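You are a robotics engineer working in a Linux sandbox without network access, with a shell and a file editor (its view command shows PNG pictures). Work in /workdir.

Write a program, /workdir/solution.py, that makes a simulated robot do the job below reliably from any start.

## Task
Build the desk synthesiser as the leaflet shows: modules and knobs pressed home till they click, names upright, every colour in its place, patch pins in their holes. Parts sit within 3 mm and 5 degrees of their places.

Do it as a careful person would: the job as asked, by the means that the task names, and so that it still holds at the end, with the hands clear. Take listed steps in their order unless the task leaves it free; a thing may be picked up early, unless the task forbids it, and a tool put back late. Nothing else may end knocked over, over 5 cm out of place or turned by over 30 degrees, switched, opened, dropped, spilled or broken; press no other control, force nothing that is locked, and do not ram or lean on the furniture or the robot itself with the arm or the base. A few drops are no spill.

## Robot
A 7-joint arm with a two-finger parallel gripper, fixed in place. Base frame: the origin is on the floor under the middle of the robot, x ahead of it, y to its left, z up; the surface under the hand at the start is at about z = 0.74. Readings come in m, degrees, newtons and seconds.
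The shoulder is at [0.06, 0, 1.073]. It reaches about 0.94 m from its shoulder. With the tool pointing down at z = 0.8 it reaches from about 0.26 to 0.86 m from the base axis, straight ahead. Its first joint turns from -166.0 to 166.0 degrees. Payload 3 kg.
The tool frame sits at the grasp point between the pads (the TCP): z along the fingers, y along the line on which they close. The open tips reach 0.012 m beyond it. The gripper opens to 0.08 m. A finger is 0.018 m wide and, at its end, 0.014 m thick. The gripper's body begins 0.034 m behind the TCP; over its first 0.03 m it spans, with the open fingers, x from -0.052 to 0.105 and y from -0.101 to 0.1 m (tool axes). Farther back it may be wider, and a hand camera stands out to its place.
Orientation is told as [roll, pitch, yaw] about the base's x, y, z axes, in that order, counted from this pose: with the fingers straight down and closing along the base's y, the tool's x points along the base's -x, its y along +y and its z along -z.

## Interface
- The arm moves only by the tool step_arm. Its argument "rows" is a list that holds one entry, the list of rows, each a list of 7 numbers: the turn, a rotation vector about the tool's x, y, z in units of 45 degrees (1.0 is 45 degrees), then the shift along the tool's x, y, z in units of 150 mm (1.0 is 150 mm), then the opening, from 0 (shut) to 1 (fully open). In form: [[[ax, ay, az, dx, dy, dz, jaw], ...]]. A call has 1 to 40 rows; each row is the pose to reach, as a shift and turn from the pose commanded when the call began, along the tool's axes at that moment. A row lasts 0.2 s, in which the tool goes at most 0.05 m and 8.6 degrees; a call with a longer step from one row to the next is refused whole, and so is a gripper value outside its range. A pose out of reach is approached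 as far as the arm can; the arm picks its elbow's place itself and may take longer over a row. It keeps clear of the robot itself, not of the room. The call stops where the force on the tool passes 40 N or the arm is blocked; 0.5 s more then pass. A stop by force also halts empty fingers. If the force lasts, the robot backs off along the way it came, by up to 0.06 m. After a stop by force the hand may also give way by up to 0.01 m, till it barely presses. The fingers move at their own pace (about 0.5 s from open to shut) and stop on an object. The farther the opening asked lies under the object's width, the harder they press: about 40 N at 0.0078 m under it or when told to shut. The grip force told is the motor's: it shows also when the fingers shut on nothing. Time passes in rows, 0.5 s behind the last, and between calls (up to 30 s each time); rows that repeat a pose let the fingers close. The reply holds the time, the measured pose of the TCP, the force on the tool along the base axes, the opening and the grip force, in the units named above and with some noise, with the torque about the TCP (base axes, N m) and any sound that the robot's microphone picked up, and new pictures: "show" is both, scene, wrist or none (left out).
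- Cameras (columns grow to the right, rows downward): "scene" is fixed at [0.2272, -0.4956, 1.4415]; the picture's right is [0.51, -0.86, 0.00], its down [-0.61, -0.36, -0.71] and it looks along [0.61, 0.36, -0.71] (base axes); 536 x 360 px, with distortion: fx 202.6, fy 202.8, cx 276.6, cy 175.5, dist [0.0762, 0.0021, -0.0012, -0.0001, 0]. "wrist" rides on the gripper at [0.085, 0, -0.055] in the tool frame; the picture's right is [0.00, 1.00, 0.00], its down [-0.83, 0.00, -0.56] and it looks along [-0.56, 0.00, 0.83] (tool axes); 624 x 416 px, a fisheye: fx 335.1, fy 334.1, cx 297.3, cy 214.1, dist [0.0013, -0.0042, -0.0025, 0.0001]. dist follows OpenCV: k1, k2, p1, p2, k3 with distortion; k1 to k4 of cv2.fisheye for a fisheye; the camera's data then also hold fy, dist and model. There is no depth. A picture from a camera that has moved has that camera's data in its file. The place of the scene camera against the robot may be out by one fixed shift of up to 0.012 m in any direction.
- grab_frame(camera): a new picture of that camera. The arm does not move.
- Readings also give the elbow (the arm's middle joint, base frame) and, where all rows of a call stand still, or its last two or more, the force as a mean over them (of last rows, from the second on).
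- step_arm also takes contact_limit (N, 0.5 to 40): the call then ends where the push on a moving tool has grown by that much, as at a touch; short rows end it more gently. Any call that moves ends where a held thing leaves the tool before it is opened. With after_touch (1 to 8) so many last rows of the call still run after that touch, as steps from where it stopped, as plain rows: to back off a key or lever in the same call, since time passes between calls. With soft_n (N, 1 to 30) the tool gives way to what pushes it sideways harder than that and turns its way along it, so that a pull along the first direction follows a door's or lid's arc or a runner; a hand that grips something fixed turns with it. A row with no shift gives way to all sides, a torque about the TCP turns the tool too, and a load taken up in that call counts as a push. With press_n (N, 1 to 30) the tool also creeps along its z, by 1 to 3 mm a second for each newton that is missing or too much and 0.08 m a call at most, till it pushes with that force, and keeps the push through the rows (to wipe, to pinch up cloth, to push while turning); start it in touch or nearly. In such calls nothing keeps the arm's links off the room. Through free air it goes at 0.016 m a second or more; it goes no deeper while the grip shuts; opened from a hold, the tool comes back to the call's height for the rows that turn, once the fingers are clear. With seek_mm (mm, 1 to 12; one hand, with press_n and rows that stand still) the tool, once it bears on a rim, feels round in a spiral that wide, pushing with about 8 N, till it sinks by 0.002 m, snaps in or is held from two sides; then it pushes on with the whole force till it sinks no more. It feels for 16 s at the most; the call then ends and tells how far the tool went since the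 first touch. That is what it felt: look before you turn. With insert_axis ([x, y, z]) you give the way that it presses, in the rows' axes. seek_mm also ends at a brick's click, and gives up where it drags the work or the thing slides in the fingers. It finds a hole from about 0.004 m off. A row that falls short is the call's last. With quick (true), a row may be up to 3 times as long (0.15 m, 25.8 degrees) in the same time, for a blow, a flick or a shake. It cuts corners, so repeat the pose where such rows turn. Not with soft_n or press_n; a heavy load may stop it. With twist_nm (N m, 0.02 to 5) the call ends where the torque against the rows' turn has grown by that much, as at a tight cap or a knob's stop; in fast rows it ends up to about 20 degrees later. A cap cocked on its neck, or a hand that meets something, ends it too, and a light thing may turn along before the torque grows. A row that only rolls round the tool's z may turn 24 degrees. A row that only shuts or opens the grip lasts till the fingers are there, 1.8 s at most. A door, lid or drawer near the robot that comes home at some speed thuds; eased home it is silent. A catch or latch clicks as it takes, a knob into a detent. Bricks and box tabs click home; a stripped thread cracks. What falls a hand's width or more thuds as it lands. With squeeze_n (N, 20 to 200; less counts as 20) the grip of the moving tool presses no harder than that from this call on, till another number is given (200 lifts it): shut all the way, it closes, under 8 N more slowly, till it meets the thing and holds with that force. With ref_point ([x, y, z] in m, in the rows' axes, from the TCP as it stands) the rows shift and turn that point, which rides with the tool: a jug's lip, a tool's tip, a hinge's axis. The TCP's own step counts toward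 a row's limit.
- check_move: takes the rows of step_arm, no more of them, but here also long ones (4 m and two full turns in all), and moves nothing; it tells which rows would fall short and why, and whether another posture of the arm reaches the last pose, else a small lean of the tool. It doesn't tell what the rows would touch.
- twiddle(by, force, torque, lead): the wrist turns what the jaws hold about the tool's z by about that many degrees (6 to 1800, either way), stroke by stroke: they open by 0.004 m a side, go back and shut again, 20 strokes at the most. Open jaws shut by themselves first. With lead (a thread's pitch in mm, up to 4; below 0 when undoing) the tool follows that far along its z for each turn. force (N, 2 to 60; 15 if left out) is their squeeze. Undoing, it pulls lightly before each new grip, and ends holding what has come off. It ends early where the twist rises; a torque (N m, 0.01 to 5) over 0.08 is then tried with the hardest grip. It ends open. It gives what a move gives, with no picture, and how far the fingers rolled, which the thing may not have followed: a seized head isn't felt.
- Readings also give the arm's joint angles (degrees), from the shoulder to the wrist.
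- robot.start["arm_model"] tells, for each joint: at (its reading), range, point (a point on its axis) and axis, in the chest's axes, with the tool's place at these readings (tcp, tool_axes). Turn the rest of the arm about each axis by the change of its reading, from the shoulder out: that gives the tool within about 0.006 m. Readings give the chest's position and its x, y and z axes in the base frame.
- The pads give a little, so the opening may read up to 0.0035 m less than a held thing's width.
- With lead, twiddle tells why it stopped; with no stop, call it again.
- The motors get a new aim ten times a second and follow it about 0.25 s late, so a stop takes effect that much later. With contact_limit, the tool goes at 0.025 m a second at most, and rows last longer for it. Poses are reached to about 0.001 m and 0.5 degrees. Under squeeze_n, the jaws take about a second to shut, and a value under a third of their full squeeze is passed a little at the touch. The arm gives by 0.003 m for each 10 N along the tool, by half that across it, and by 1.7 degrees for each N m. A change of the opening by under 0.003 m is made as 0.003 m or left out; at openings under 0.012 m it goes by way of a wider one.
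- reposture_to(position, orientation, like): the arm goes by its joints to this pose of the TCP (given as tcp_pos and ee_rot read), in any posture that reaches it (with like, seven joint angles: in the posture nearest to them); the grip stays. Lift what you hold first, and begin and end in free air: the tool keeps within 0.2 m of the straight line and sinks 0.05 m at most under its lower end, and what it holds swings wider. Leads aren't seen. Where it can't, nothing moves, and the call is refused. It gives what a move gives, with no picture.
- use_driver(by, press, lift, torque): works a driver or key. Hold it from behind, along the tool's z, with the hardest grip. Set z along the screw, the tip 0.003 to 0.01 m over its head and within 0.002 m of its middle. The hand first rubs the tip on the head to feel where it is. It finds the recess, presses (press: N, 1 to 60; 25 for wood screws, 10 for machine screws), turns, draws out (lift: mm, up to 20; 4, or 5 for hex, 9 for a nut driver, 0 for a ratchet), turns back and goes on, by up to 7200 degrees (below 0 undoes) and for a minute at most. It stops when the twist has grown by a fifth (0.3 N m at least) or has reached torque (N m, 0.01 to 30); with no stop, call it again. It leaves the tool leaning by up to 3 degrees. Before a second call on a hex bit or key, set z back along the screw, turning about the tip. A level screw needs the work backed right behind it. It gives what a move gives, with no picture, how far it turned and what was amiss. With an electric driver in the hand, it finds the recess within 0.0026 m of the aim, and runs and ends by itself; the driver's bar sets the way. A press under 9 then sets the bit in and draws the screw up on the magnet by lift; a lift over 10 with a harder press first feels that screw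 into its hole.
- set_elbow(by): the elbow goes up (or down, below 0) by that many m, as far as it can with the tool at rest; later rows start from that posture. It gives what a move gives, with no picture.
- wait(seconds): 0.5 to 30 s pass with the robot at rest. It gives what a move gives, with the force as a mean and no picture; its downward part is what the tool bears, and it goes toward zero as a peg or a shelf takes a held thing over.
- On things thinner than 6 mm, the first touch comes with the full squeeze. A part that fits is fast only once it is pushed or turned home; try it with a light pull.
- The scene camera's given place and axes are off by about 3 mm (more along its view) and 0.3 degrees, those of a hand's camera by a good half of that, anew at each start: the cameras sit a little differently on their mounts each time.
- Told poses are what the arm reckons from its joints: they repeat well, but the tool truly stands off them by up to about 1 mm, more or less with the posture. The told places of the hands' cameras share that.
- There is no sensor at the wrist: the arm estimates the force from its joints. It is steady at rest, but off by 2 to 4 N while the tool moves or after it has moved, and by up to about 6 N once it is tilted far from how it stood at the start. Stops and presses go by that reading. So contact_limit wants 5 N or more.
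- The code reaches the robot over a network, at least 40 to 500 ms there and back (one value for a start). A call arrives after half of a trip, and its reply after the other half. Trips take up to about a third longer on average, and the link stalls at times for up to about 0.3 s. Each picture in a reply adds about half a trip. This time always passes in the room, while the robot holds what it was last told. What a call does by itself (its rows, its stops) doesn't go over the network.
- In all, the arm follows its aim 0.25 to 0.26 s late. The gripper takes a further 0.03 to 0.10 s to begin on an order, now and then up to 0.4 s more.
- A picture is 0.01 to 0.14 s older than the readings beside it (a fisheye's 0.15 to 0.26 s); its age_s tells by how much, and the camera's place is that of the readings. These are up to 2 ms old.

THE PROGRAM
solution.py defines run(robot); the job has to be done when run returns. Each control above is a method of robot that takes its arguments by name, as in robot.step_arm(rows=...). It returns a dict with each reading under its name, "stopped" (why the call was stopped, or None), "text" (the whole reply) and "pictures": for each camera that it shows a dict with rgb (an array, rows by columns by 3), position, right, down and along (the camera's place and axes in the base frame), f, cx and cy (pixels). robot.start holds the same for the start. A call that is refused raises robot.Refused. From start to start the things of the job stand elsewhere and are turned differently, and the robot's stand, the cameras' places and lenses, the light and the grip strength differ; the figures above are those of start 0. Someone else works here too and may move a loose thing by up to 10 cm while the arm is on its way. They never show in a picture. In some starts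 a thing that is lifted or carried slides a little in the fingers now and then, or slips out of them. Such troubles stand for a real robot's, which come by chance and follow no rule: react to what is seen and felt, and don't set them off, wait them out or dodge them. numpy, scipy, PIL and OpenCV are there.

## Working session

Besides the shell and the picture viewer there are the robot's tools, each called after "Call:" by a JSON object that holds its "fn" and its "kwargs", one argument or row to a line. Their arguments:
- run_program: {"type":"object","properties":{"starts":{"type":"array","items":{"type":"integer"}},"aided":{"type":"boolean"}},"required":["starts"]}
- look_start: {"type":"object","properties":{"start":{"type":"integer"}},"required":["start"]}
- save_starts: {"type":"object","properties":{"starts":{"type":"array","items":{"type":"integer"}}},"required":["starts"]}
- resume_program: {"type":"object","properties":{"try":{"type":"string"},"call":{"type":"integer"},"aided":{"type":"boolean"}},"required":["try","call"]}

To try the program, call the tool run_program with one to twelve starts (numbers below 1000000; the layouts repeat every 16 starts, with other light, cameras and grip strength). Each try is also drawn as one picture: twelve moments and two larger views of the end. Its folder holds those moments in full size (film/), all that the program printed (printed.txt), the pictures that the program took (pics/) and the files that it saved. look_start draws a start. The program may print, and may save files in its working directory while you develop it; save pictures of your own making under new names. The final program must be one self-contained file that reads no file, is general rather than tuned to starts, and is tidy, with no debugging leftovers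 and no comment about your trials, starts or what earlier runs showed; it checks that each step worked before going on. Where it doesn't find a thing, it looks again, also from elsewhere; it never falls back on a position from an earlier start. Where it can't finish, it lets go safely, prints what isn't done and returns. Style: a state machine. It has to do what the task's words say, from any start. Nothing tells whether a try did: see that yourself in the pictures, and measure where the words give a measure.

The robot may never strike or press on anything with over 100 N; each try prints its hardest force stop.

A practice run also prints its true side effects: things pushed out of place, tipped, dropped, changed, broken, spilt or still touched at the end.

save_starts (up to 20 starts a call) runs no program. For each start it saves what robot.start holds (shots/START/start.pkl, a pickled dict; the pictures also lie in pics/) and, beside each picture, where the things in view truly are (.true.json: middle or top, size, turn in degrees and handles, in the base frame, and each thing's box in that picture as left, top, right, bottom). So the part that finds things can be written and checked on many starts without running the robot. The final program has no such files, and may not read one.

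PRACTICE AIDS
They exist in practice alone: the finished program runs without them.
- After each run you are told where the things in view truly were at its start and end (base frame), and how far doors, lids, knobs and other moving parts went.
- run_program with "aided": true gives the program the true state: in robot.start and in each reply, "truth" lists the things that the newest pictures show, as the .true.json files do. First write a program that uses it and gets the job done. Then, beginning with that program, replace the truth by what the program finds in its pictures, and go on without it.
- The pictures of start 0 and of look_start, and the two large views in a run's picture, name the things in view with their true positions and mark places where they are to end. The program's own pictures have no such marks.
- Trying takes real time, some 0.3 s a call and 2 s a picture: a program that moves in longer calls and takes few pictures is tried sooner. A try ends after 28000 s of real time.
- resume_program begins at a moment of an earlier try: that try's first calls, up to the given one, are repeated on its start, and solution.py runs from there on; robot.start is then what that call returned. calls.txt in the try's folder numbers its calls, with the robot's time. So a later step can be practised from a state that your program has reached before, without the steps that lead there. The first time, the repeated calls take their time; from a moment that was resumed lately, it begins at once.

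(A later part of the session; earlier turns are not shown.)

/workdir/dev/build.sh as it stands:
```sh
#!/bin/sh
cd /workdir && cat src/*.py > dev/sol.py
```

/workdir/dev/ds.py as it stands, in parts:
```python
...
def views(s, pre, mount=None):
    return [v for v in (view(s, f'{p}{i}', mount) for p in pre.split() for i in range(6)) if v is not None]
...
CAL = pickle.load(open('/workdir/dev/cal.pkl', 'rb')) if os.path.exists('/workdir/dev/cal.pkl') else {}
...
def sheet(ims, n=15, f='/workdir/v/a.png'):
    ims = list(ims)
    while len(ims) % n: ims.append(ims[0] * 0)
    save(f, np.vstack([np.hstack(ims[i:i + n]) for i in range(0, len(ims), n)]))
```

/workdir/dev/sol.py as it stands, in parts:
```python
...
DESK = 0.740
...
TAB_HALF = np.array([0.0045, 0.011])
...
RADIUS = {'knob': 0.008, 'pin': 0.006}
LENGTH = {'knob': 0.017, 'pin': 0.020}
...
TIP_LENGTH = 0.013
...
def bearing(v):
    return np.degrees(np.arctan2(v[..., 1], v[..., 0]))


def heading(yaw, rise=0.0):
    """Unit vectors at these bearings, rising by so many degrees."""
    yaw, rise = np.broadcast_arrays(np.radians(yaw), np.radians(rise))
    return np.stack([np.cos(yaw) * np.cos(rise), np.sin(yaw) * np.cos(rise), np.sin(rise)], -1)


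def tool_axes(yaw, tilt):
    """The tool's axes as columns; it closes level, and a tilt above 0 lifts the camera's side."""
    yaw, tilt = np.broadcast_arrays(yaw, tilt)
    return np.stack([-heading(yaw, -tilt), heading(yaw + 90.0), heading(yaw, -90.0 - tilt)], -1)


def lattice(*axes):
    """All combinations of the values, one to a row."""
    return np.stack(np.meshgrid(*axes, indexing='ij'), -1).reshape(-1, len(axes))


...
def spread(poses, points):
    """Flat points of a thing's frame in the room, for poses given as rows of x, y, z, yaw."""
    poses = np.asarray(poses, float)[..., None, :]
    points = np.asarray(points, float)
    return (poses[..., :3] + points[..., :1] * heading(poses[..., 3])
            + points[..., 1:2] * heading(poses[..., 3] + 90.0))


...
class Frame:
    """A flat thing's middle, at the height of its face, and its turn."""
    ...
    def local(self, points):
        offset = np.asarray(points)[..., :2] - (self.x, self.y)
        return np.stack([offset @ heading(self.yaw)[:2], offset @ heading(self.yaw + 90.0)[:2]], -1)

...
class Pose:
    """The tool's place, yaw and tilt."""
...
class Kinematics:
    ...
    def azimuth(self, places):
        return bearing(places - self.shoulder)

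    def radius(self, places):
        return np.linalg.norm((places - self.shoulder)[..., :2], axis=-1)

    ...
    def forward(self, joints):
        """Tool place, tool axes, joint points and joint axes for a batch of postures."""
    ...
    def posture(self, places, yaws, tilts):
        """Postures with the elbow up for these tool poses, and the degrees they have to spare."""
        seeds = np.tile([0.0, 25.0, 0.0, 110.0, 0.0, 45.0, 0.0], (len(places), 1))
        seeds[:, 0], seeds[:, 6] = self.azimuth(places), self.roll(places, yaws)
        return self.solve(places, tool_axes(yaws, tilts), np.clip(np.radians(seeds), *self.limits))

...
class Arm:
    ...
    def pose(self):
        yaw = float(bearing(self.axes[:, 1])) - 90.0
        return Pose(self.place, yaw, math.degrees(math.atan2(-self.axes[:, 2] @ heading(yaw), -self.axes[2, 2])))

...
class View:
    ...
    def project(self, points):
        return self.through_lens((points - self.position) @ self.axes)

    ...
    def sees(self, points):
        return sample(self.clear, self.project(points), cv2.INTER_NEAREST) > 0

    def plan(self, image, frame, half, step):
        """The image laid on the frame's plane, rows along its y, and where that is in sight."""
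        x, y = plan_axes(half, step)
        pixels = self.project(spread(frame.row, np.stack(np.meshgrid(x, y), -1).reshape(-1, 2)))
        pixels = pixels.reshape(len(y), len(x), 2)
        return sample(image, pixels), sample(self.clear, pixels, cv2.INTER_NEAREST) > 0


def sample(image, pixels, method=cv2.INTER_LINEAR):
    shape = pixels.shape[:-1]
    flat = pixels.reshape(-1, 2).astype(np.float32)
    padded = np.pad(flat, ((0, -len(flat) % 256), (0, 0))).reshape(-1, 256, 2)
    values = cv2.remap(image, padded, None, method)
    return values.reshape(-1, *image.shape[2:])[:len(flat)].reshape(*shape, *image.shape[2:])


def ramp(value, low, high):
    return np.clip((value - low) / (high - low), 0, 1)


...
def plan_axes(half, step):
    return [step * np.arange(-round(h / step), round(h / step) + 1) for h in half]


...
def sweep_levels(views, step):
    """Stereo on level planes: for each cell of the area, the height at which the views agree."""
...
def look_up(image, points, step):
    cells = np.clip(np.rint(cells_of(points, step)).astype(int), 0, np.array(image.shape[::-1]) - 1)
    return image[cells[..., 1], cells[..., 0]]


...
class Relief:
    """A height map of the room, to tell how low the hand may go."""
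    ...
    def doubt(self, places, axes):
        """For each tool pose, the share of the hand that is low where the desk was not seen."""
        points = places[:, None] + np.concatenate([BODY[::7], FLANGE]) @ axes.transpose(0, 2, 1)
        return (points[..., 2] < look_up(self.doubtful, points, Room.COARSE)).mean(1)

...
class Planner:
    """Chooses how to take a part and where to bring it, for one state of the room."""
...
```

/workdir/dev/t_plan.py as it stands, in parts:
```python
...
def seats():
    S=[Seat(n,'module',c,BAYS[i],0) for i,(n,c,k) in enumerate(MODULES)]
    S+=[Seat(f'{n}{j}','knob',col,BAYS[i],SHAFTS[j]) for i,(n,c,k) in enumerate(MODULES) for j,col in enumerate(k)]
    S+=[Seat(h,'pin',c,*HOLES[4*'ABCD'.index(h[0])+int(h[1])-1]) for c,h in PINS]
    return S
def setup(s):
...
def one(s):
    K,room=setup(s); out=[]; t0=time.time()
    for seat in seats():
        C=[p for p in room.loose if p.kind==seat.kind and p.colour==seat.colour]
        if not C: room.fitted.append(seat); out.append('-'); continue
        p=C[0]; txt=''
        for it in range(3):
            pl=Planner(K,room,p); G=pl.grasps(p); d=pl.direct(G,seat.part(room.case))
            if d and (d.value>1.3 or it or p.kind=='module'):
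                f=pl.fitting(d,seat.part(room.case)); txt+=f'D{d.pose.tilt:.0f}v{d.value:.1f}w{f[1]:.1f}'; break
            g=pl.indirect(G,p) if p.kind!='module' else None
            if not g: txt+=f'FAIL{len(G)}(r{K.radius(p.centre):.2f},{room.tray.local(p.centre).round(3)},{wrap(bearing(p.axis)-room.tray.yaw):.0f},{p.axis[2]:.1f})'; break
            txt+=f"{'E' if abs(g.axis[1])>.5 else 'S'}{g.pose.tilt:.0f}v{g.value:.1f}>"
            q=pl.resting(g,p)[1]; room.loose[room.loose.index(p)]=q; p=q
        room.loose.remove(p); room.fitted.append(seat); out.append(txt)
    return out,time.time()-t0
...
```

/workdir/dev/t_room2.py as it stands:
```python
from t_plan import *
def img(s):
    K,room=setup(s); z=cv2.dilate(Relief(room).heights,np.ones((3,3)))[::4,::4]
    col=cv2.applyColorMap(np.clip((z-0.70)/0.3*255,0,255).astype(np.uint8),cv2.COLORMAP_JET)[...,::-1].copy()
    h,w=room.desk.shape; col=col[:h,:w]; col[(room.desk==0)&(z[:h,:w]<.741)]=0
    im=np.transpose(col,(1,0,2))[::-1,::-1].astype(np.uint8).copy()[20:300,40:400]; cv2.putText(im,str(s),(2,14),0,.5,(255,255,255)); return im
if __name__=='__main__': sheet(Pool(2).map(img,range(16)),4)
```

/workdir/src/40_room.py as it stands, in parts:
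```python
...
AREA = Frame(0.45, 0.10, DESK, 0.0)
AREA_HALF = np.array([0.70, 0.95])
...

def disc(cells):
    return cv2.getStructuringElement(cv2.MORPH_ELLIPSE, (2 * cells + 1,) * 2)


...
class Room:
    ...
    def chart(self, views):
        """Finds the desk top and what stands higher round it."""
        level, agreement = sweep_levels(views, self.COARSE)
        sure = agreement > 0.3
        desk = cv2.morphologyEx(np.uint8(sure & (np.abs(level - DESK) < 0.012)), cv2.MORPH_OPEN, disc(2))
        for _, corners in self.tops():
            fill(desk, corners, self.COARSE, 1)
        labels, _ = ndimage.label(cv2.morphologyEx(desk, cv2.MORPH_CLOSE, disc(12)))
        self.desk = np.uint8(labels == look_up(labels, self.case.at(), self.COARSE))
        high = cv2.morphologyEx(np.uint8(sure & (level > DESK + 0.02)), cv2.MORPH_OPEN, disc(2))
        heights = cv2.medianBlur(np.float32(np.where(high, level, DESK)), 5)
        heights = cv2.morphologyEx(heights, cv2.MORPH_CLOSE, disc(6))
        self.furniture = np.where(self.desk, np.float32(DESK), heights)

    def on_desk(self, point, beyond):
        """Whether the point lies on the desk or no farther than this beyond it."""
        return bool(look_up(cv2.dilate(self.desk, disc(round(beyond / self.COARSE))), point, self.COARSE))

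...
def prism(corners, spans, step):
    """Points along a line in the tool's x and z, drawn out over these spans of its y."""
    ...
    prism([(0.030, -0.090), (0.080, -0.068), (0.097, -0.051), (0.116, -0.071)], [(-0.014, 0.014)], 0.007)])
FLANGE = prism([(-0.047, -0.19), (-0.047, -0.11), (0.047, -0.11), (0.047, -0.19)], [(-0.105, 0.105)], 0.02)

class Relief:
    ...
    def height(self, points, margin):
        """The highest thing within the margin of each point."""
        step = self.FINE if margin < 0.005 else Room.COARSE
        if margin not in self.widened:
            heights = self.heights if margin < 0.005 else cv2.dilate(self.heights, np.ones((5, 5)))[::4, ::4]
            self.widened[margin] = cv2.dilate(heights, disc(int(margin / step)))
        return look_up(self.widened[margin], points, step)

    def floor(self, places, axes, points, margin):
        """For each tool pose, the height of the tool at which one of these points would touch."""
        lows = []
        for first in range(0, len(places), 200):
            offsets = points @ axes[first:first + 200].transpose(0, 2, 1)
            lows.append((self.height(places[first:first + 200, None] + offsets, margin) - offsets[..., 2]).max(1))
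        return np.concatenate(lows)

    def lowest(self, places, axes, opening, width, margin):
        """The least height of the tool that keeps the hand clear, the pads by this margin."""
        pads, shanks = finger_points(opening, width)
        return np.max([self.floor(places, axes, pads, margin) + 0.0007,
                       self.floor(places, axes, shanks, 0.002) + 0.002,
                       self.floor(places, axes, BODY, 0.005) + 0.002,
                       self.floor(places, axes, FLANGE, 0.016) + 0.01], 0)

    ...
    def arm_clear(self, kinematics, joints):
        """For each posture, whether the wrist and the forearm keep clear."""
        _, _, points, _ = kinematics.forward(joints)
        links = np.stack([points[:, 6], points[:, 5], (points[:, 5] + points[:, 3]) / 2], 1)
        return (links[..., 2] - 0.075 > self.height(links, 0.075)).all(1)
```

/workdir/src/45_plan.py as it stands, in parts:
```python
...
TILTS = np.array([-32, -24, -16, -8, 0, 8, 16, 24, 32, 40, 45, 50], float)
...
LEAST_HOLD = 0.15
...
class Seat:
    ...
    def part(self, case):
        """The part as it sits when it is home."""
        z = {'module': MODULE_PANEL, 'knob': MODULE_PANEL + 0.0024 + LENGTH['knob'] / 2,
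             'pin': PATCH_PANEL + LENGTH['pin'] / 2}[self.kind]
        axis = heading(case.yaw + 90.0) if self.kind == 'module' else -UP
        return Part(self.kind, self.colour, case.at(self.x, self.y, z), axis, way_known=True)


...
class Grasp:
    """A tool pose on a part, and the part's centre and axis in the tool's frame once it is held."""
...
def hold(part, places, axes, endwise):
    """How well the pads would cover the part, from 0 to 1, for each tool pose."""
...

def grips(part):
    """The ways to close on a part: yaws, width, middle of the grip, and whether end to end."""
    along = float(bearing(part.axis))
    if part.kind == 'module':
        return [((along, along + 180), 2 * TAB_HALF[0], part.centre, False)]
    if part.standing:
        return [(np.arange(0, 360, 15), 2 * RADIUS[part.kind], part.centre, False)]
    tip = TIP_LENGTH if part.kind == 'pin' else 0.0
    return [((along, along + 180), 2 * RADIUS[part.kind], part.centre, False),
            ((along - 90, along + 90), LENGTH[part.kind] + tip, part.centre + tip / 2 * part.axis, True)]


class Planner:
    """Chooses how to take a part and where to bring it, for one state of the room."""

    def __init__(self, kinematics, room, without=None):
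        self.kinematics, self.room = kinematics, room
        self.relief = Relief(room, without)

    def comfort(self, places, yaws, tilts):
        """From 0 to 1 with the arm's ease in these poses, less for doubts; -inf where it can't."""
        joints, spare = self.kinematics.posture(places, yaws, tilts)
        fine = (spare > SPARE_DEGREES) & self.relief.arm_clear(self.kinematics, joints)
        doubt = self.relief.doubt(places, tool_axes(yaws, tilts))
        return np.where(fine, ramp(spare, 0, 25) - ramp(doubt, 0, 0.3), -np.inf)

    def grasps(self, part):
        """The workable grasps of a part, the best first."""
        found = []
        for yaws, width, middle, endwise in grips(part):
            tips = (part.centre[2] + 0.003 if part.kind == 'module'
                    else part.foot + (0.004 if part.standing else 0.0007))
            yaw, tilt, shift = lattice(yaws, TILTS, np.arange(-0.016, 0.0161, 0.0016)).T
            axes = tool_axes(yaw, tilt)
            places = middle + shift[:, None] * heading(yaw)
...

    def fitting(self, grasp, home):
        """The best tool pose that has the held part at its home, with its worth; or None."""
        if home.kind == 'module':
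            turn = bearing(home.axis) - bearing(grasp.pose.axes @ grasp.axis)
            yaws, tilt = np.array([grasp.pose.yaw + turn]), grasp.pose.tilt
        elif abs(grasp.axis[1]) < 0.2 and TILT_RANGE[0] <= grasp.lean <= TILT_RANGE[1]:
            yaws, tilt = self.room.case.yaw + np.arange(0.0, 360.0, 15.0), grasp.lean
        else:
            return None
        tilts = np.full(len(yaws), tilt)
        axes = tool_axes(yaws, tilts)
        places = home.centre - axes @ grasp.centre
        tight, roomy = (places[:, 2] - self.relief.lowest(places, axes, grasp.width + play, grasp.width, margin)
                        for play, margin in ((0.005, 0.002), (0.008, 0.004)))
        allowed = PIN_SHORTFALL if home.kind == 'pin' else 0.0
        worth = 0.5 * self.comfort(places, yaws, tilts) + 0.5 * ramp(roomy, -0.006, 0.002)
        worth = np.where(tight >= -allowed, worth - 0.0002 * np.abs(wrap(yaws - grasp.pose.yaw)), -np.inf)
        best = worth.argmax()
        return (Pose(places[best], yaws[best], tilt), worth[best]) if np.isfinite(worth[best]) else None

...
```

View /workdir/v/a.png

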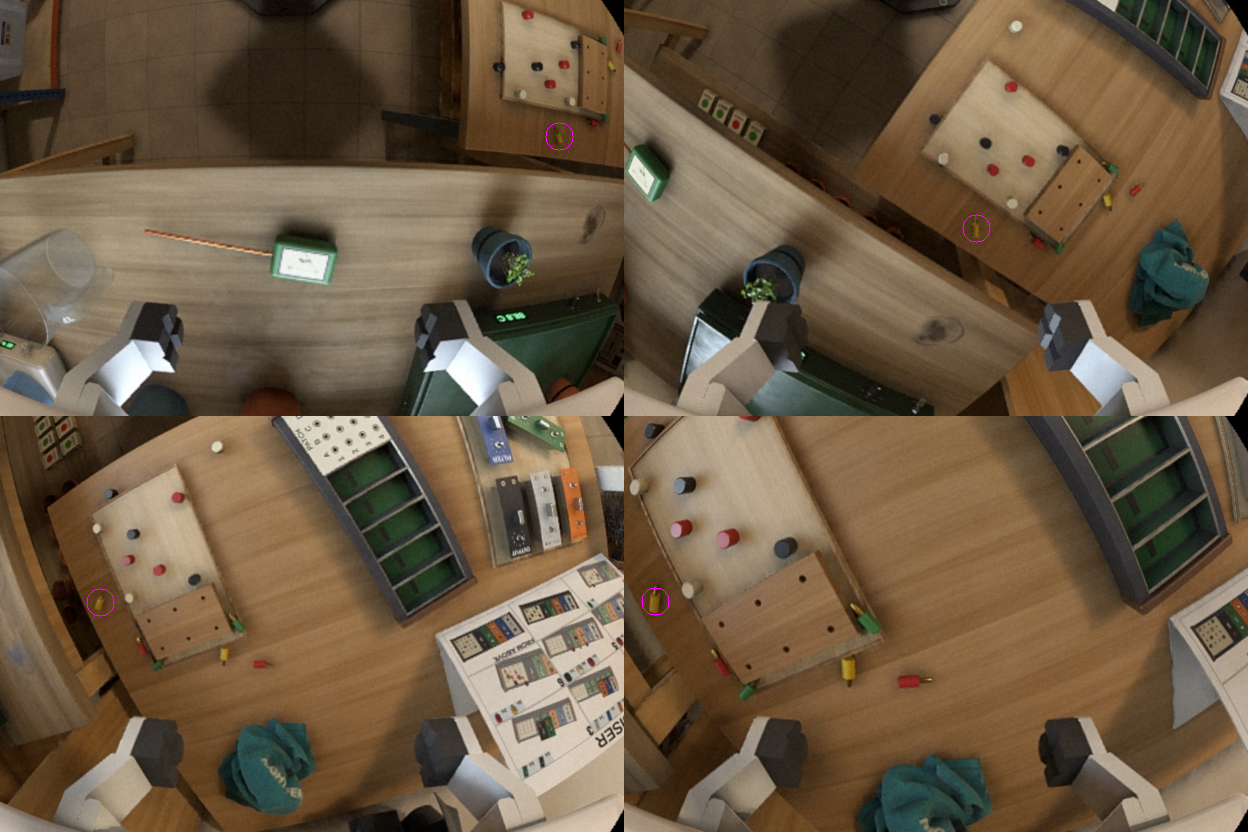

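```bash
cd /workdir/dev && cat > t_room3.py <<'E'
from t_plan import *
def img(s):
    K,room=setup(s); V=views(s,'over cal sur mod',CAL[s][0]); z,q=sweep_levels(V,0.004)
    def show(z,w=1):
        col=cv2.applyColorMap(np.clip((z-0.70)/0.3*255,0,255).astype(np.uint8),cv2.COLORMAP_JET)[...,::-1]*w
        fr=Frame(*room.tray.at(0.15,0),room.tray.yaw); x,y=plan_axes((.2,.25),.00125)
        P=spread(fr.row,np.stack(np.meshgrid(x,y[::-1]),-1).reshape(-1,2)); return look_up(col,P,.004).reshape(len(y),len(x),3).astype(np.uint8)
    fr=Frame(*room.tray.at(0.15,0,0.86),room.tray.yaw)
    o=[v.plan(v.rgb,fr,(.2,.25),.00125) for v in V]; o=sum(a*b[...,None] for a,b in o)/(sum(b for a,b in o)[...,None]+1e-3)
    return [show(z,np.clip((q-.2)/.2,0,1)[...,None]),show(cv2.dilate(Relief(room).heights,np.ones((3,3)))[::4,::4]),o[::-1].astype(np.uint8).copy()]
if __name__=='__main__': sheet([i for r in Pool(2).map(img,[2,5,0,13]) for i in r],6)
E
python3 t_room3.py; python3 -c "
import cv2;i=cv2.imread('/workdir/v/a.png');cv2.imwrite('/workdir/v/a.png',cv2.resize(i,None,fx=.8,fy=.8,interpolation=cv2.INTER_AREA))"
```

```text
multiprocessing.pool.RemoteTraceback: 
"""
Traceback (most recent call last):
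  File "/workdir/dev/t_room3.py", line 10, in img
    return [show(z,np.clip((q-.2)/.2,0,1)[...,None]),show(cv2.dilate(Relief(room).heights,np.ones((3,3)))[::4,::4]),o[::-1].astype(np.uint8).copy()]
            ~~~~^^^^^^^^^^^^^^^^^^^^^^^^^^^^^^^^^^^^
  File "/workdir/dev/t_room3.py", line 7, in show
    P=spread(fr.row,np.stack(np.meshgrid(x,y[::-1]),-1).reshape(-1,2)); return look_up(col,P,.004).reshape(len(y),len(x),3).astype(np.uint8)
                                                                               ~~~~~~~^^^^^^^^^^^^
  File "/workdir/dev/sol.py", line 870, in look_up
    cells = np.clip(np.rint(cells_of(points, step)).astype(int), 0, np.array(image.shape[::-1]) - 1)
ValueError: operands could not be broadcast together with shapes (128721,2) () (3,) 
"""

The above exception was the direct cause of the following exception:

Traceback (most recent call last):
  File "/workdir/dev/t_room3.py", line 11, in <module>
    if __name__=='__main__': sheet([i for r in Pool(2).map(img,[2,5,0,13]) for i in r],6)
                                               ~~~~~~~~~~~^^^^^^^^^^^^^^^^
ValueError: operands could not be broadcast together with shapes (128721,2) () (3,) 
```

View /workdir/v/a.png

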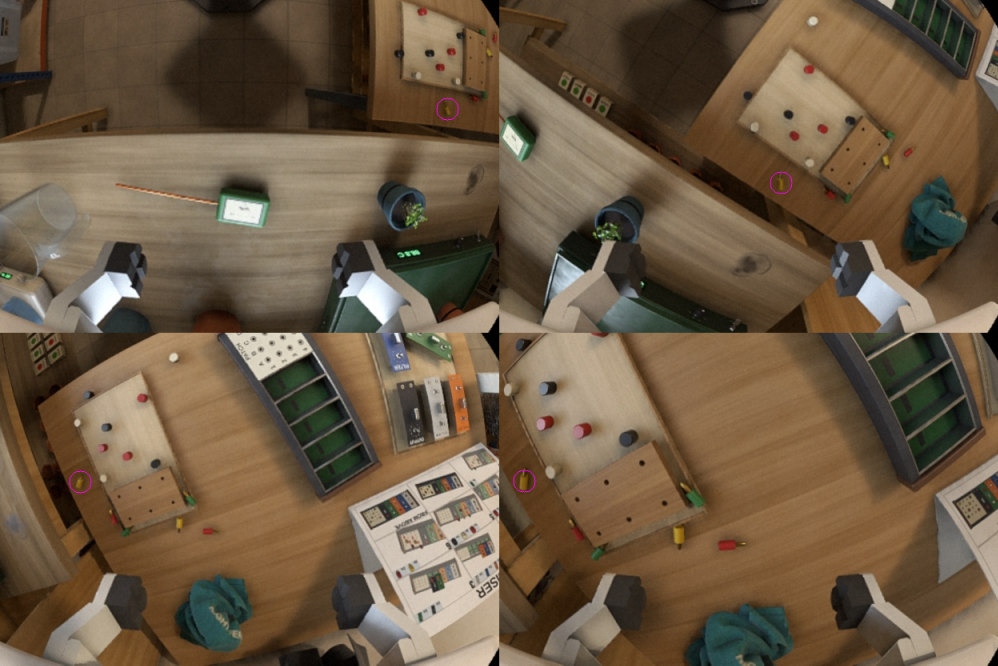

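```bash
cd /workdir/dev && sed -i 's/image.shape\[::-1\]) - 1)/image.shape[1::-1]) - 1)/' ../src/40_room.py && sh build.sh && python3 t_room3.py && python3 -c "
import cv2;i=cv2.imread('/workdir/v/a.png');cv2.imwrite('/workdir/v/a.png',cv2.resize(i,None,fx=.8,fy=.8,interpolation=cv2.INTER_AREA))"
```

```text
(no output)
```

View /workdir/v/a.png

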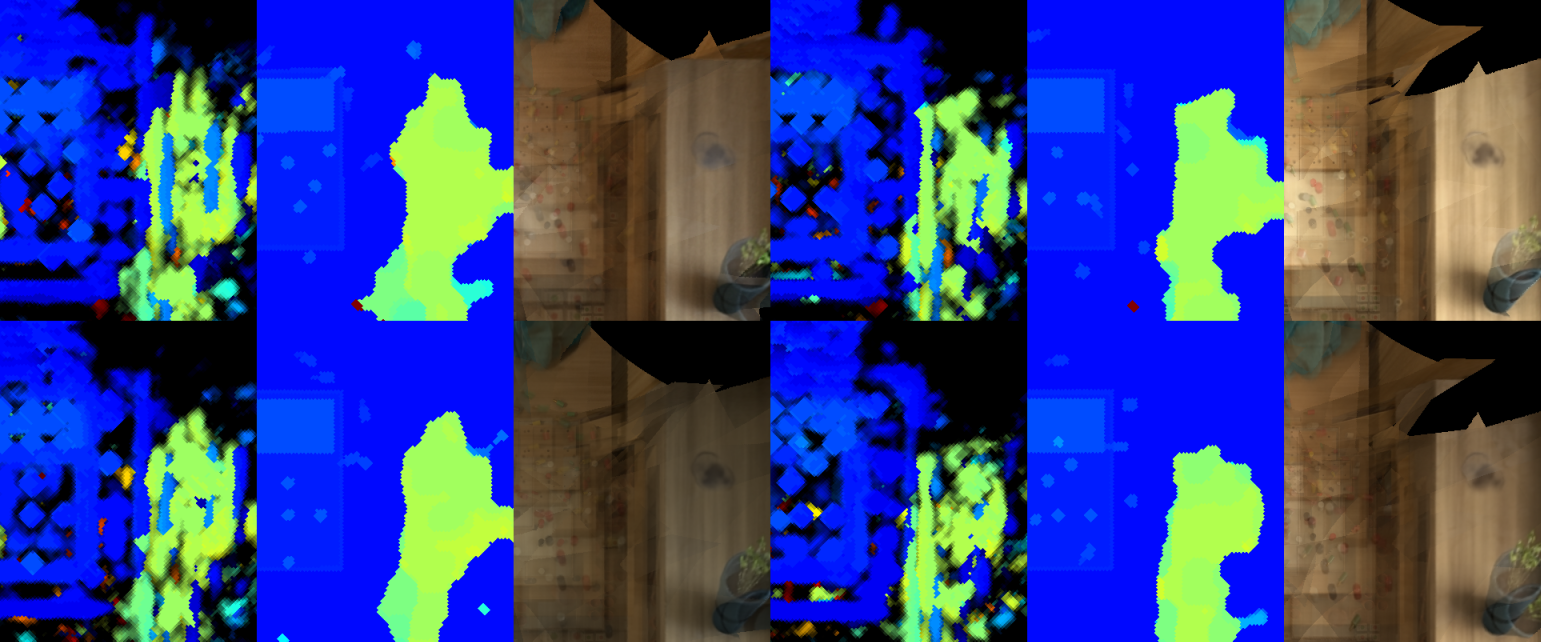

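```bash
cd /workdir/dev && cat > t_room4.py <<'E'
from t_plan import *
def img(s):
    K,room=setup(s); V=views(s,'over cal sur mod',CAL[s][0]); z,q=sweep_levels(V,0.004)
    fr=Frame(*room.tray.at(0.15,0),room.tray.yaw); x,y=plan_axes((.2,.25),.002)
    PP=spread(fr.row,np.stack(np.meshgrid(x,y[::-1]),-1).reshape(-1,2))
    def show(z,w=1):
        col=cv2.applyColorMap(np.clip((z-0.70)/0.3*255,0,255).astype(np.uint8),cv2.COLORMAP_JET)[...,::-1]*w
        im=look_up(col,PP,.004).reshape(len(y),len(x),3).astype(np.uint8); im[::3,int((.1875+.05)/.002)]=255; return im
    X,Y=plan_axes(AREA_HALF,.004); P=np.dstack([*np.meshgrid(AREA.x+X,AREA.y+Y),z])
    C=np.array([sample(v.log,v.project(P)) for v in V]); S=np.array([v.sees(P) for v in V])[...,None]
    m=(C*S).sum(0)/(S.sum(0)+1e-6); sd=np.sqrt((((C-m)*S)**2).sum(0)/(S.sum(0)-.999).clip(1e-3)).mean(-1)
    hi=(q>.3)&(z>DESK+.02)
    return [show(z,hi[...,None]),show(.7+sd,hi[...,None])]
if __name__=='__main__': sheet([i for r in Pool(2).map(img,[0,1,2,3,4,5,6,7,8,10,11,12,13,14,9,15]) for i in r],8)
E
python3 t_room4.py
```

```text
(no output)
```

View /workdir/v/a.png

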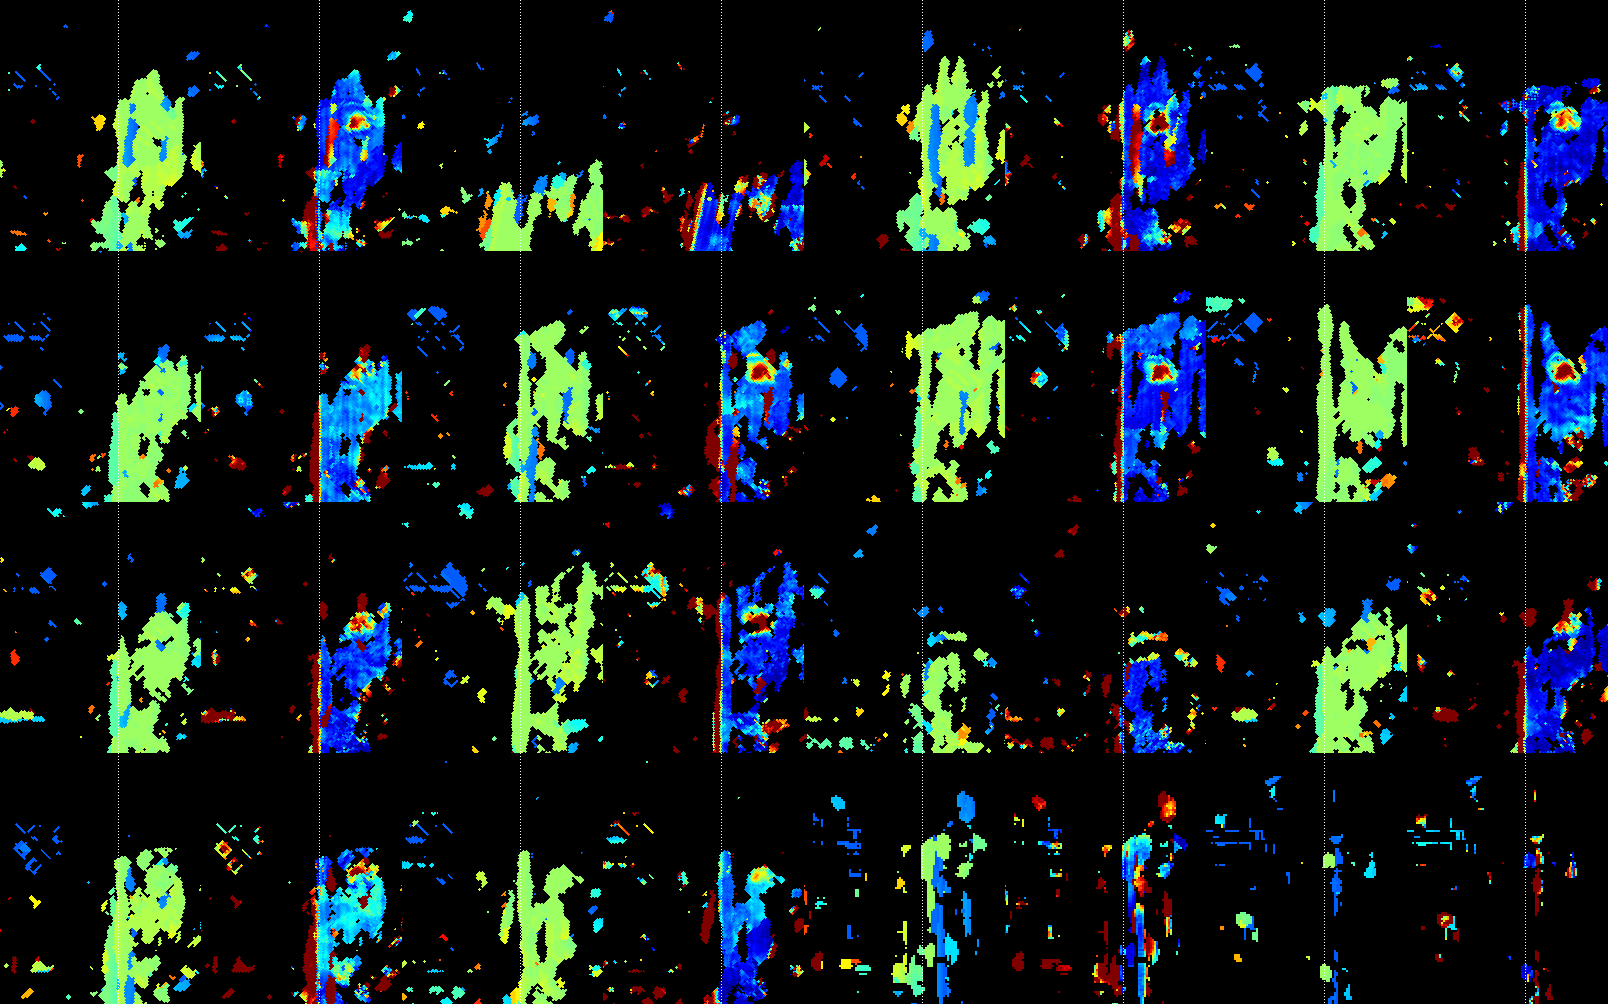

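```bash
cd /workdir && python3 - <<'E'
import re
p='src/40_room.py'; s=open(p).read()
s=s.replace('''def disc(cells):''','''def colour_spread(views, heights, step):
    """For each cell of the area, how far the views differ on its colour at these heights."""
    x, y = plan_axes(AREA_HALF, step)
    points = np.dstack([*np.meshgrid(AREA.x + x, AREA.y + y), heights])
    total, squares, count = 0.0, 0.0, 1e-6
    for view in views:
        seen = view.sees(points)[..., None]
        colours = sample(view.log, view.project(points)) * seen
        total, squares, count = total + colours, squares + colours ** 2, count + seen
    return np.sqrt(np.abs(squares - total ** 2 / count) / np.maximum(count - 1, 1)).mean(-1)


def disc(cells):''')
old=s[s.index("        high = cv2.morphologyEx"):s.index("    def on_desk")]
new='''        high = sure & (level > DESK + 0.02) & (colour_spread(views, level, self.COARSE) < 0.2)
        labels, _ = ndimage.label(cv2.morphologyEx(np.uint8(high), cv2.MORPH_OPEN, disc(1)))
        high &= (labels > 0) & (np.bincount(labels.ravel())[labels] >= 40)
        heights = cv2.medianBlur(np.float32(np.where(high, level, DESK)), 3)
        heights = cv2.morphologyEx(heights, cv2.MORPH_CLOSE, disc(10))
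        self.furniture = np.where(self.desk, np.float32(DESK), heights)

'''
s=s.replace(old,new)
old=s[s.index("        _, _, points, _ = kinematics.forward"):]
new='''        tcp, axes, points, _ = kinematics.forward(joints)
        links = np.stack([tcp - 0.2 * axes[:, :, 2], points[:, 5], (points[:, 5] + points[:, 3]) / 2], 1)
        return (links[..., 2] - 0.07 > self.height(links, 0.06)).all(1)
'''
s=s.replace(old,new)
s=s.replace('''FLANGE = prism([(-0.047, -0.19), (-0.047, -0.11), (0.047, -0.11), (0.047, -0.19)], [(-0.105, 0.105)], 0.02)''','''FLANGE = np.concatenate([
    prism([(-0.030, -0.10), (0.030, -0.10)], [(-0.102, 0.102)], 0.015),
    prism([(-0.055, -0.19), (-0.055, -0.11), (0.055, -0.11), (0.055, -0.19)], [(-0.07, 0.07)], 0.02)])''')
s=s.replace("self.floor(places, axes, FLANGE, 0.016)","self.floor(places, axes, FLANGE, 0.008)")
open(p,'w').write(s)

p='src/45_plan.py'; s=open(p).read()
old=s[s.index("def grips(part):"):s.index("class Planner:")]
new='''def grips(part, skew):
    """The ways to close on a part: yaws, width, middle of the grip, and whether end to end."""
    along = float(bearing(part.axis))
    if part.kind == 'module':
        return [((along, along + 180), 2 * TAB_HALF[0], part.centre, False)]
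    if part.standing:
        return [(np.arange(0, 360, 15), 2 * RADIUS[part.kind], part.centre, False)]
    sideways = (along + skew + np.array([0, 180]), 2 * RADIUS[part.kind], part.centre, False)
    tip = TIP_LENGTH if part.kind == 'pin' else 0.0
    endwise = ((along - 90, along + 90), LENGTH[part.kind] + tip, part.centre + tip / 2 * part.axis, True)
    return [sideways] if skew else [sideways, endwise]


'''
s=s.replace(old,new)
old=s[s.index("    def grasps(self, part):"):s.index("    def fitting(")]
new='''    def grasps(self, part, skew=0.0):
        """The workable grasps of a part, the best first; closing jaws square it by the skew."""
        found = []
        upright = part.standing or part.kind == 'module'
        squared = replace(part, axis=Rotation.from_euler('z', skew, degrees=True).apply(part.axis))
        for yaws, width, middle, endwise in grips(part, skew):
            shifts = np.arange(-0.016, 0.0161, 0.0016)
            yaw, tilt, shift = lattice(yaws, TILTS, shifts).T
            axes = tool_axes(yaw, tilt)
            places = middle + shift[:, None] * heading(yaw)
            tips = part.centre[2] + 0.003 if part.kind == 'module' else part.foot + (0.004 if upright else 0.0007)
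            places[:, 2] = tips - 0.012 * axes[:, 2, 2] + 0.009 * np.abs(axes[:, 2, 0])
            ideal = hold(squared, places, axes, endwise).reshape(-1, len(shifts))
            keep = (ideal > np.maximum(LEAST_HOLD, 0.85 * upright * ideal.max(1, keepdims=True))).ravel()
            comfort = np.full(len(keep), -np.inf)
            comfort[keep] = self.comfort(places[keep], yaw[keep], tilt[keep])
            yaw, tilt, axes, places, comfort = (a[np.isfinite(comfort)] for a in (yaw, tilt, axes, places, comfort))
            for play, bonus in ((0.010, 0.15), (0.005, 0.0)) if len(yaw) else ():
                opening = width + play + 0.02 * abs(math.sin(math.radians(skew)))
                tight, roomy = places.copy(), places.copy()
                for raised, margin in ((tight, 0.001), (roomy, 0.003)):
                    raised[:, 2] = np.maximum(raised[:, 2], self.relief.lowest(places, axes, opening, width, margin))
                firm, safe = (hold(squared, raised, axes, endwise) for raised in (tight, roomy))
                off_centre = np.linalg.norm(np.cross(middle - tight, axes[:, :, 2]), axis=1)
                value = (np.sqrt(firm) + np.sqrt(safe) + bonus + 0.5 * comfort - 0.003 * np.abs(tilt)
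                         - upright * (10 * off_centre + 0.01 * np.abs(tilt)) - 0.02 * abs(skew))
                found += [Grasp(Pose(tight[i], yaw[i], tilt[i]), opening, width, (part.centre - tight[i]) @ axes[i],
                                squared.axis @ axes[i], value[i]) for i in np.flatnonzero(firm > LEAST_HOLD)]
        return sorted(found, key=lambda grasp: -grasp.value)

'''
s=s.replace(old,new)
s=s.replace("ramp(spare, 0, 25) - ramp(doubt, 0, 0.3)","ramp(spare, 0, 20) - ramp(doubt, 0, 0.3)")
open(p,'w').write(s)
p='dev/t_plan.py'; s=open(p).read()
s=s.replace("G=pl.grasps(p); d=","G=pl.grasps(p)\n            if (not G or G[0].value<1) and p.kind!='module' and not p.standing: G=sorted([g for k in (0,-12,12,-24,24) for g in pl.grasps(p,k)],key=lambda g:-g.value); txt+='k'\n            d=")
open(p,'w').write(s)
E
cd dev && sh build.sh && python3 t_plan.py
```

```text
0 15 M K S0v2.6>D-16v1.5w0.8 S0v2.6>D32v1.3w0.7 D-8v2.3w0.5 D24v2.1w0.5 P S0v2.6>D50v1.8w1.0 E-16v1.9>D50v1.8w1.0 S-8v2.6>D45v1.8w0.8 - E-16v1.8>D50v1.7w0.8 E-16v2.0>D45v1.8w0.9
1 15 M D-8v2.3w1.0 K D16v2.2w0.5 D16v1.5w0.7 D-8v2.2w0.5 D40v1.9w0.5 P S0v2.6>D45v1.8w1.0 E-8v2.1>D45v1.8w1.0 S0v2.6>D50v1.8w1.0 S24v2.0>D50v1.7w1.0 S0v2.6>D45v1.8w0.9 -
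2 18 M K P D45v1.9w1.0 E0v1.6>D50v1.8w1.0 S-8v2.3>D50v1.8w0.4 kS-16v2.0>D50v1.7w0.4 S0v1.7>D50v1.7w0.8 S0v2.6>S0v2.6>S0v2.6>
3 16 M K D8v1.5w0.9 D16v1.5w0.8 D0v1.7w0.9 D45v1.8w0.5 D0v1.5w1.0 P E-8v1.9>D50v1.7w1.0 - S0v2.6>D50v1.8w1.0 S0v2.3>D50v1.8w1.0 D0v2.6w1.0 S16v2.2>D50v1.8w1.0
4 15 M K D40v1.9w0.5 D40v1.9w0.5 D0v1.6w0.9 D16v2.2w0.5 P D45v1.7w1.0 - S0v2.4>D50v1.8w0.8 E0v2.2>D50v1.8w1.0 S-24v2.3>D50v1.7w1.0 E-16v1.4>D50v1.7w1.0
5 17 M K D-16v2.0w0.5 S16v2.5>D45v2.2w0.5 P S0v2.6>D50v1.8w1.0 E-8v2.0>D50v1.8w1.0 kS-16v1.2>D50v1.8w1.0 S0v2.6>D45v1.8w1.0 D-32v1.9w0.8 D50v1.8w1.0
6 14 M K D40v1.9w0.5 D40v1.9w0.5 D-8v1.4w0.9 P E0v2.1>D50v1.8w1.0 S-8v2.3>D50v1.8w1.0 E0v2.2>D50v1.7w0.7 kS24v0.4>D50v1.7w1.0 S0v2.6>D45v1.8w0.9 -
7 10 M K D-8v2.4w0.0 D0v1.9w0.7 S0v2.6>D50v2.2w0.3 D-8v2.3w0.5 P E-16v1.9>D50v1.8w1.0 - D-32v2.2w0.8 - D0v2.6w1.0 D-32v1.8w0.9
8 13 M K D-8v2.3w0.5 D16v2.1w0.5 P D-32v1.6w1.0 S0v2.6>D50v1.8w1.0 E0v1.2>D50v1.7w0.7 S0v2.6>D50v1.7w0.7 D0v2.6w1.0 D-32v1.8w0.8
9 14 M K S0v2.6>S0v2.6>S0v2.6> D32v1.3w0.8 P kS45v0.0>D50v1.7w1.0 D0v2.6w1.0 S-24v2.4>D50v1.8w1.0 S0v2.6>D50v1.8w1.0 D50v1.7w0.8 -
10 15 M FAIL0(r0.51,[-0.652 -0.068],-68,0.0) K P S0v1.4>D50v1.8w1.0 S0v2.6>D50v1.8w1.0 S0v2.6>D50v1.8w0.7 D-32v1.9w0.9 D0v2.6w1.0 S0v2.6>D45v1.6w0.6
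11 10 M K D0v1.5w1.0 P kFAIL0(r0.80,[0.034 0.024],-2,0.0) S0v2.6>D50v1.8w1.0 E0v2.0>D50v1.8w1.0 E0v1.7>D50v1.8w1.0 D45v1.7w0.6 S0v2.3>D50v1.8w1.0
12 14 M D-16v2.2w1.0 K D8v1.7w0.8 D40v1.9w0.5 D8v2.4w0.5 P S0v2.6>D50v1.8w1.0 S-32v2.2>D50v1.8w1.0 D0v2.6w1.0 kD-32v1.5w0.9 E-16v1.0>D45v1.8w0.9 S-16v1.3>D50v1.7w0.9
13 17 M K D-8v1.5w0.9 D-16v1.4w0.8 D40v1.8w0.5 kS32v1.8>D50v1.4w0.6 D0v1.4w1.0 D16v2.2w0.5 P kS40v1.5>D50v1.6w1.0 S-8v2.6>D50v1.8w1.0 D0v2.6w1.0 S0v2.6>D50v1.8w1.0 S-24v1.7>D45v1.8w0.9 S0v2.6>D45v1.8w1.0
14 11 M K D40v1.8w0.5 D40v1.5w0.5 P E-32v1.9>D50v1.7w1.0 S-16v2.6>D50v1.8w1.0 S0v2.6>D50v1.7w0.4 E40v1.6>D45v1.8w0.7 D-32v1.9w0.7 E0v2.1>D45v1.8w0.7
15 13 M K D-8v2.3w0.5 P S0v2.6>D50v1.8w1.0 - kFAIL0(r0.73,[-0.004  0.035],-18,-0.0) S0v2.6>D50v1.8w0.9 S24v2.1>D-32v1.9w0.8 S40v2.0>D50v1.8w1.0
```

```bash
cd /workdir/dev && python3 t_room2.py && cat > t_f3.py <<'E'
from t_plan import *
def dbg(s,pick):
    K,room=setup(s)
    room.loose=[p for p in room.loose if p.kind=='pin']
    p=min(room.loose,key=lambda p:np.linalg.norm(room.tray.local(p.centre)-pick)); pl=Planner(K,room,p)
    print(s,[(q.colour,room.tray.local(q.centre).round(3)) for q in room.loose],p.foot,K.azimuth(p.centre),room.tray.yaw)
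    for yaws,width,middle,endwise in grips(p,0):
        for y in yaws:
            pls=np.tile(middle+.007*UP,(len(TILTS),1)); ys=np.full(len(TILTS),y)
            j,sp=K.posture(pls,ys,TILTS)
            print('  yaw',round(y),endwise,'spare',sp.round(),'low',(1000*(pl.relief.lowest(pls,tool_axes(ys,TILTS),width+.005,width,.001)-pls[:,2])).round())
dbg(11,(.034,.024)); dbg(15,(-.004,.035))
K,room=setup(4)
for p in room.loose:
    if p.kind=='knob': print(p.colour,p.standing,round(float(K.radius(p.centre)),2),end=' | ')
E
python3 t_f3.py
```

```text
11 [('red', array([0.034, 0.024])), ('red', array([-0.195,  0.118])), ('yellow', array([-0.001,  0.028])), ('green', array([-0.144,  0.087])), ('green', array([ 0.033, -0.045])), ('yellow', array([-0.096,  0.044]))] 0.743069135994911 8.464852890814191 314.98224055537776
  yaw -47 False spare [30. 27. 21. 12. -1. -1. -1. -1. -1. -1. -1. -1.] low [21. 20. 20. 19. 18. 19. 20. 20. 21. 21. 20. 20.]
  yaw 133 False spare [-1. -1. -1. -1. -1. 12. 21. 27. 30. 29. 27. 25.] low [21. 20. 20. 19. 18. 19. 20. 20. 21. 21. 20. 20.]
  yaw -137 True spare [-1. -1. -1. -1. -1. -1. -1. -1. -1. -1. -1. -1.] low [18. 17. 17. 16. 15. 15. 16. 17. 18. 18. 17. 17.]
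  yaw 43 True spare [32. 32. 26. 14. -1. -1. -1. -1. -1. -1. -1. -1.] low [18. 17. 16. 15. 15. 16. 17. 17. 18. 18. 17. 17.]
15 [('yellow', array([-0.004,  0.035])), ('green', array([-0.109,  0.221])), ('red', array([0.072, 0.01 ])), ('yellow', array([-0.128,  0.132])), ('green', array([0.064, 0.159]))] 0.746 -36.227989706626225 270.1296725949451
  yaw -108 False spare [17. 24. 32. 40. 42. 39. 35. 29. 21.  9. -1. -1.] low [33. 17. 16. 16. 14. 16. 16. 17. 17. 17. 17. 17.]
  yaw 72 False spare [21. 29. 35. 39. 42. 43. 43. 42. 41. 39. 37. 35.] low [17. 17. 16. 16. 14. 16. 16. 17. 17. 17. 17. 17.]
  yaw -198 True spare [-1. -1. 12. 12. 10.  8.  4.  0.  0.  0.  0.  0.] low [18. 17. 17. 16. 15. 15. 15. 16. 17. 18. 17. 17.]
  yaw -18 True spare [31. 43. 46. 44. 41. 31. 12. -1. -1. -1. -1. -1.] low [17. 16. 15. 15. 15. 16. 17. 17. 18. 16. 15. 14.]
red True 0.58 | red True 0.62 | red True 0.66 | black True 0.58 | black True 0.62 | cream True 0.7 | cream True 0.59 | cream True 0.62 | 
```

View /workdir/v/a.png

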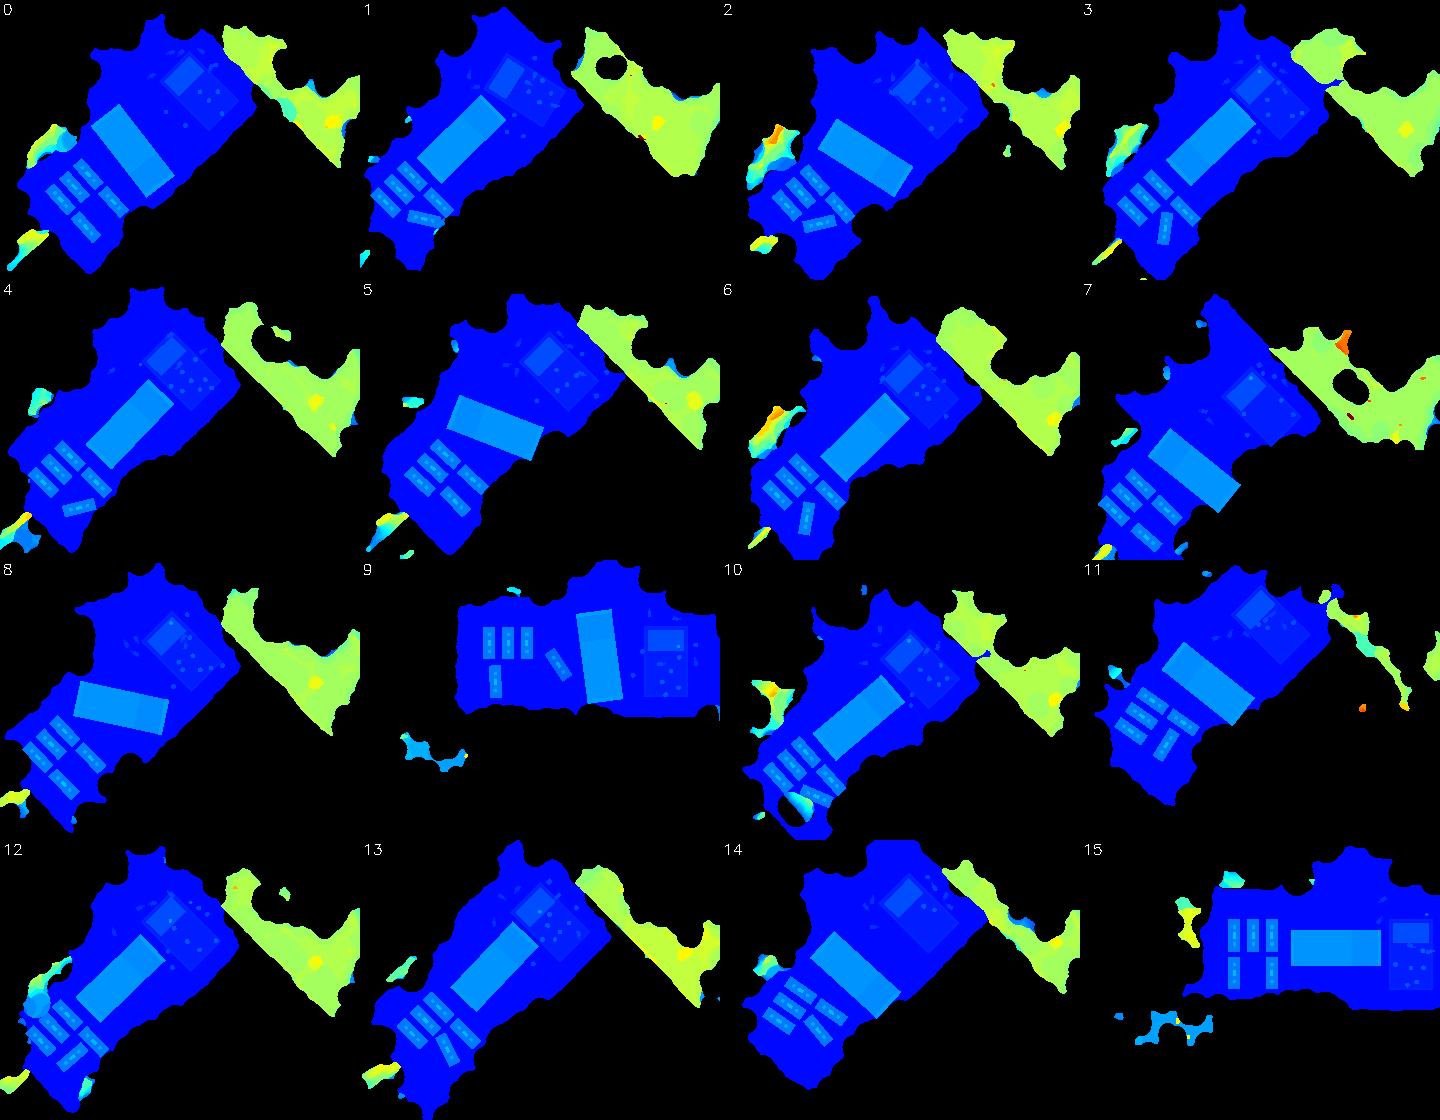

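```bash
cd /workdir/dev && cat > t_f4.py <<'E'
from t_plan import *
s=4;K,room=setup(s); S=seats(); room.loose=[p for p in room.loose if p.kind!='module']; room.fitted=S[:5]
p=[p for p in room.loose if p.kind=='knob' and p.colour=='red'][0]; pl=Planner(K,room,p); G=pl.grasps(p); home=S[5].part(room.case)
seen=set()
for g in G:
    if g.pose.tilt in seen: continue
    seen.add(g.pose.tilt); f=pl.fitting(g,home); print(g.pose.tilt,round(g.value,2),g.centre,g.lean,f and (round(f[1],2),f[0].yaw))
g=G[0]; yaws=room.case.yaw+np.arange(0,360,30.); t=0*yaws; ax=tool_axes(yaws,t); pls=home.centre-ax@g.centre
print(pl.comfort(pls,yaws,t)); print(1000*(pls[:,2]-pl.relief.lowest(pls,ax,.021,.016,.002))); print(pl.relief.doubt(pls,ax)); print(pl.relief.height(pls[:1],.03),pl.relief.height(pls[:1],.06),pl.relief.height(pls[:1],.11))
E
python3 t_f4.py
```

```text
0.0 2.54 [0.     0.     0.0075] -0.0 None
-8.0 2.35 [ 0.0044 -0.      0.0081] -8.0 None
8.0 2.35 [-0.0044 -0.      0.0081] 8.0 None
16.0 2.21 [-0.0057  0.      0.0083] 16.0 None
-16.0 2.2 [ 0.0057 -0.      0.0083] -16.0 None
24.0 2.11 [-0.0056  0.      0.0086] 24.000000000000004 None
-24.0 2.08 [0.0056 0.     0.0086] -24.000000000000004 None
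32.0 1.99 [-0.0055 -0.      0.0089] 31.999999999999993 None
-32.0 1.95 [0.0055 0.     0.0089] -32.0 None
40.0 1.88 [-0.0055 -0.      0.0091] 40.0 (np.float64(0.5), np.float64(406.13687477451003))
45.0 1.8 [-0.0062  0.      0.0084] 45.0 None
50.0 1.77 [-0.0057  0.      0.0089] 49.99999999999999 None
[  1.   1.   1.   1.   1.   1.   1.   1.   1.   1. -inf -inf]
[-12.3 -12.3  -7.3  -7.3  -7.3 -12.3 -12.3 -12.3  -7.3  -7.3  -7.3 -12.3]
[0. 0. 0. 0. 0. 0. 0. 0. 0. 0. 0. 0.]
[0.8] [0.8] [0.8]
```

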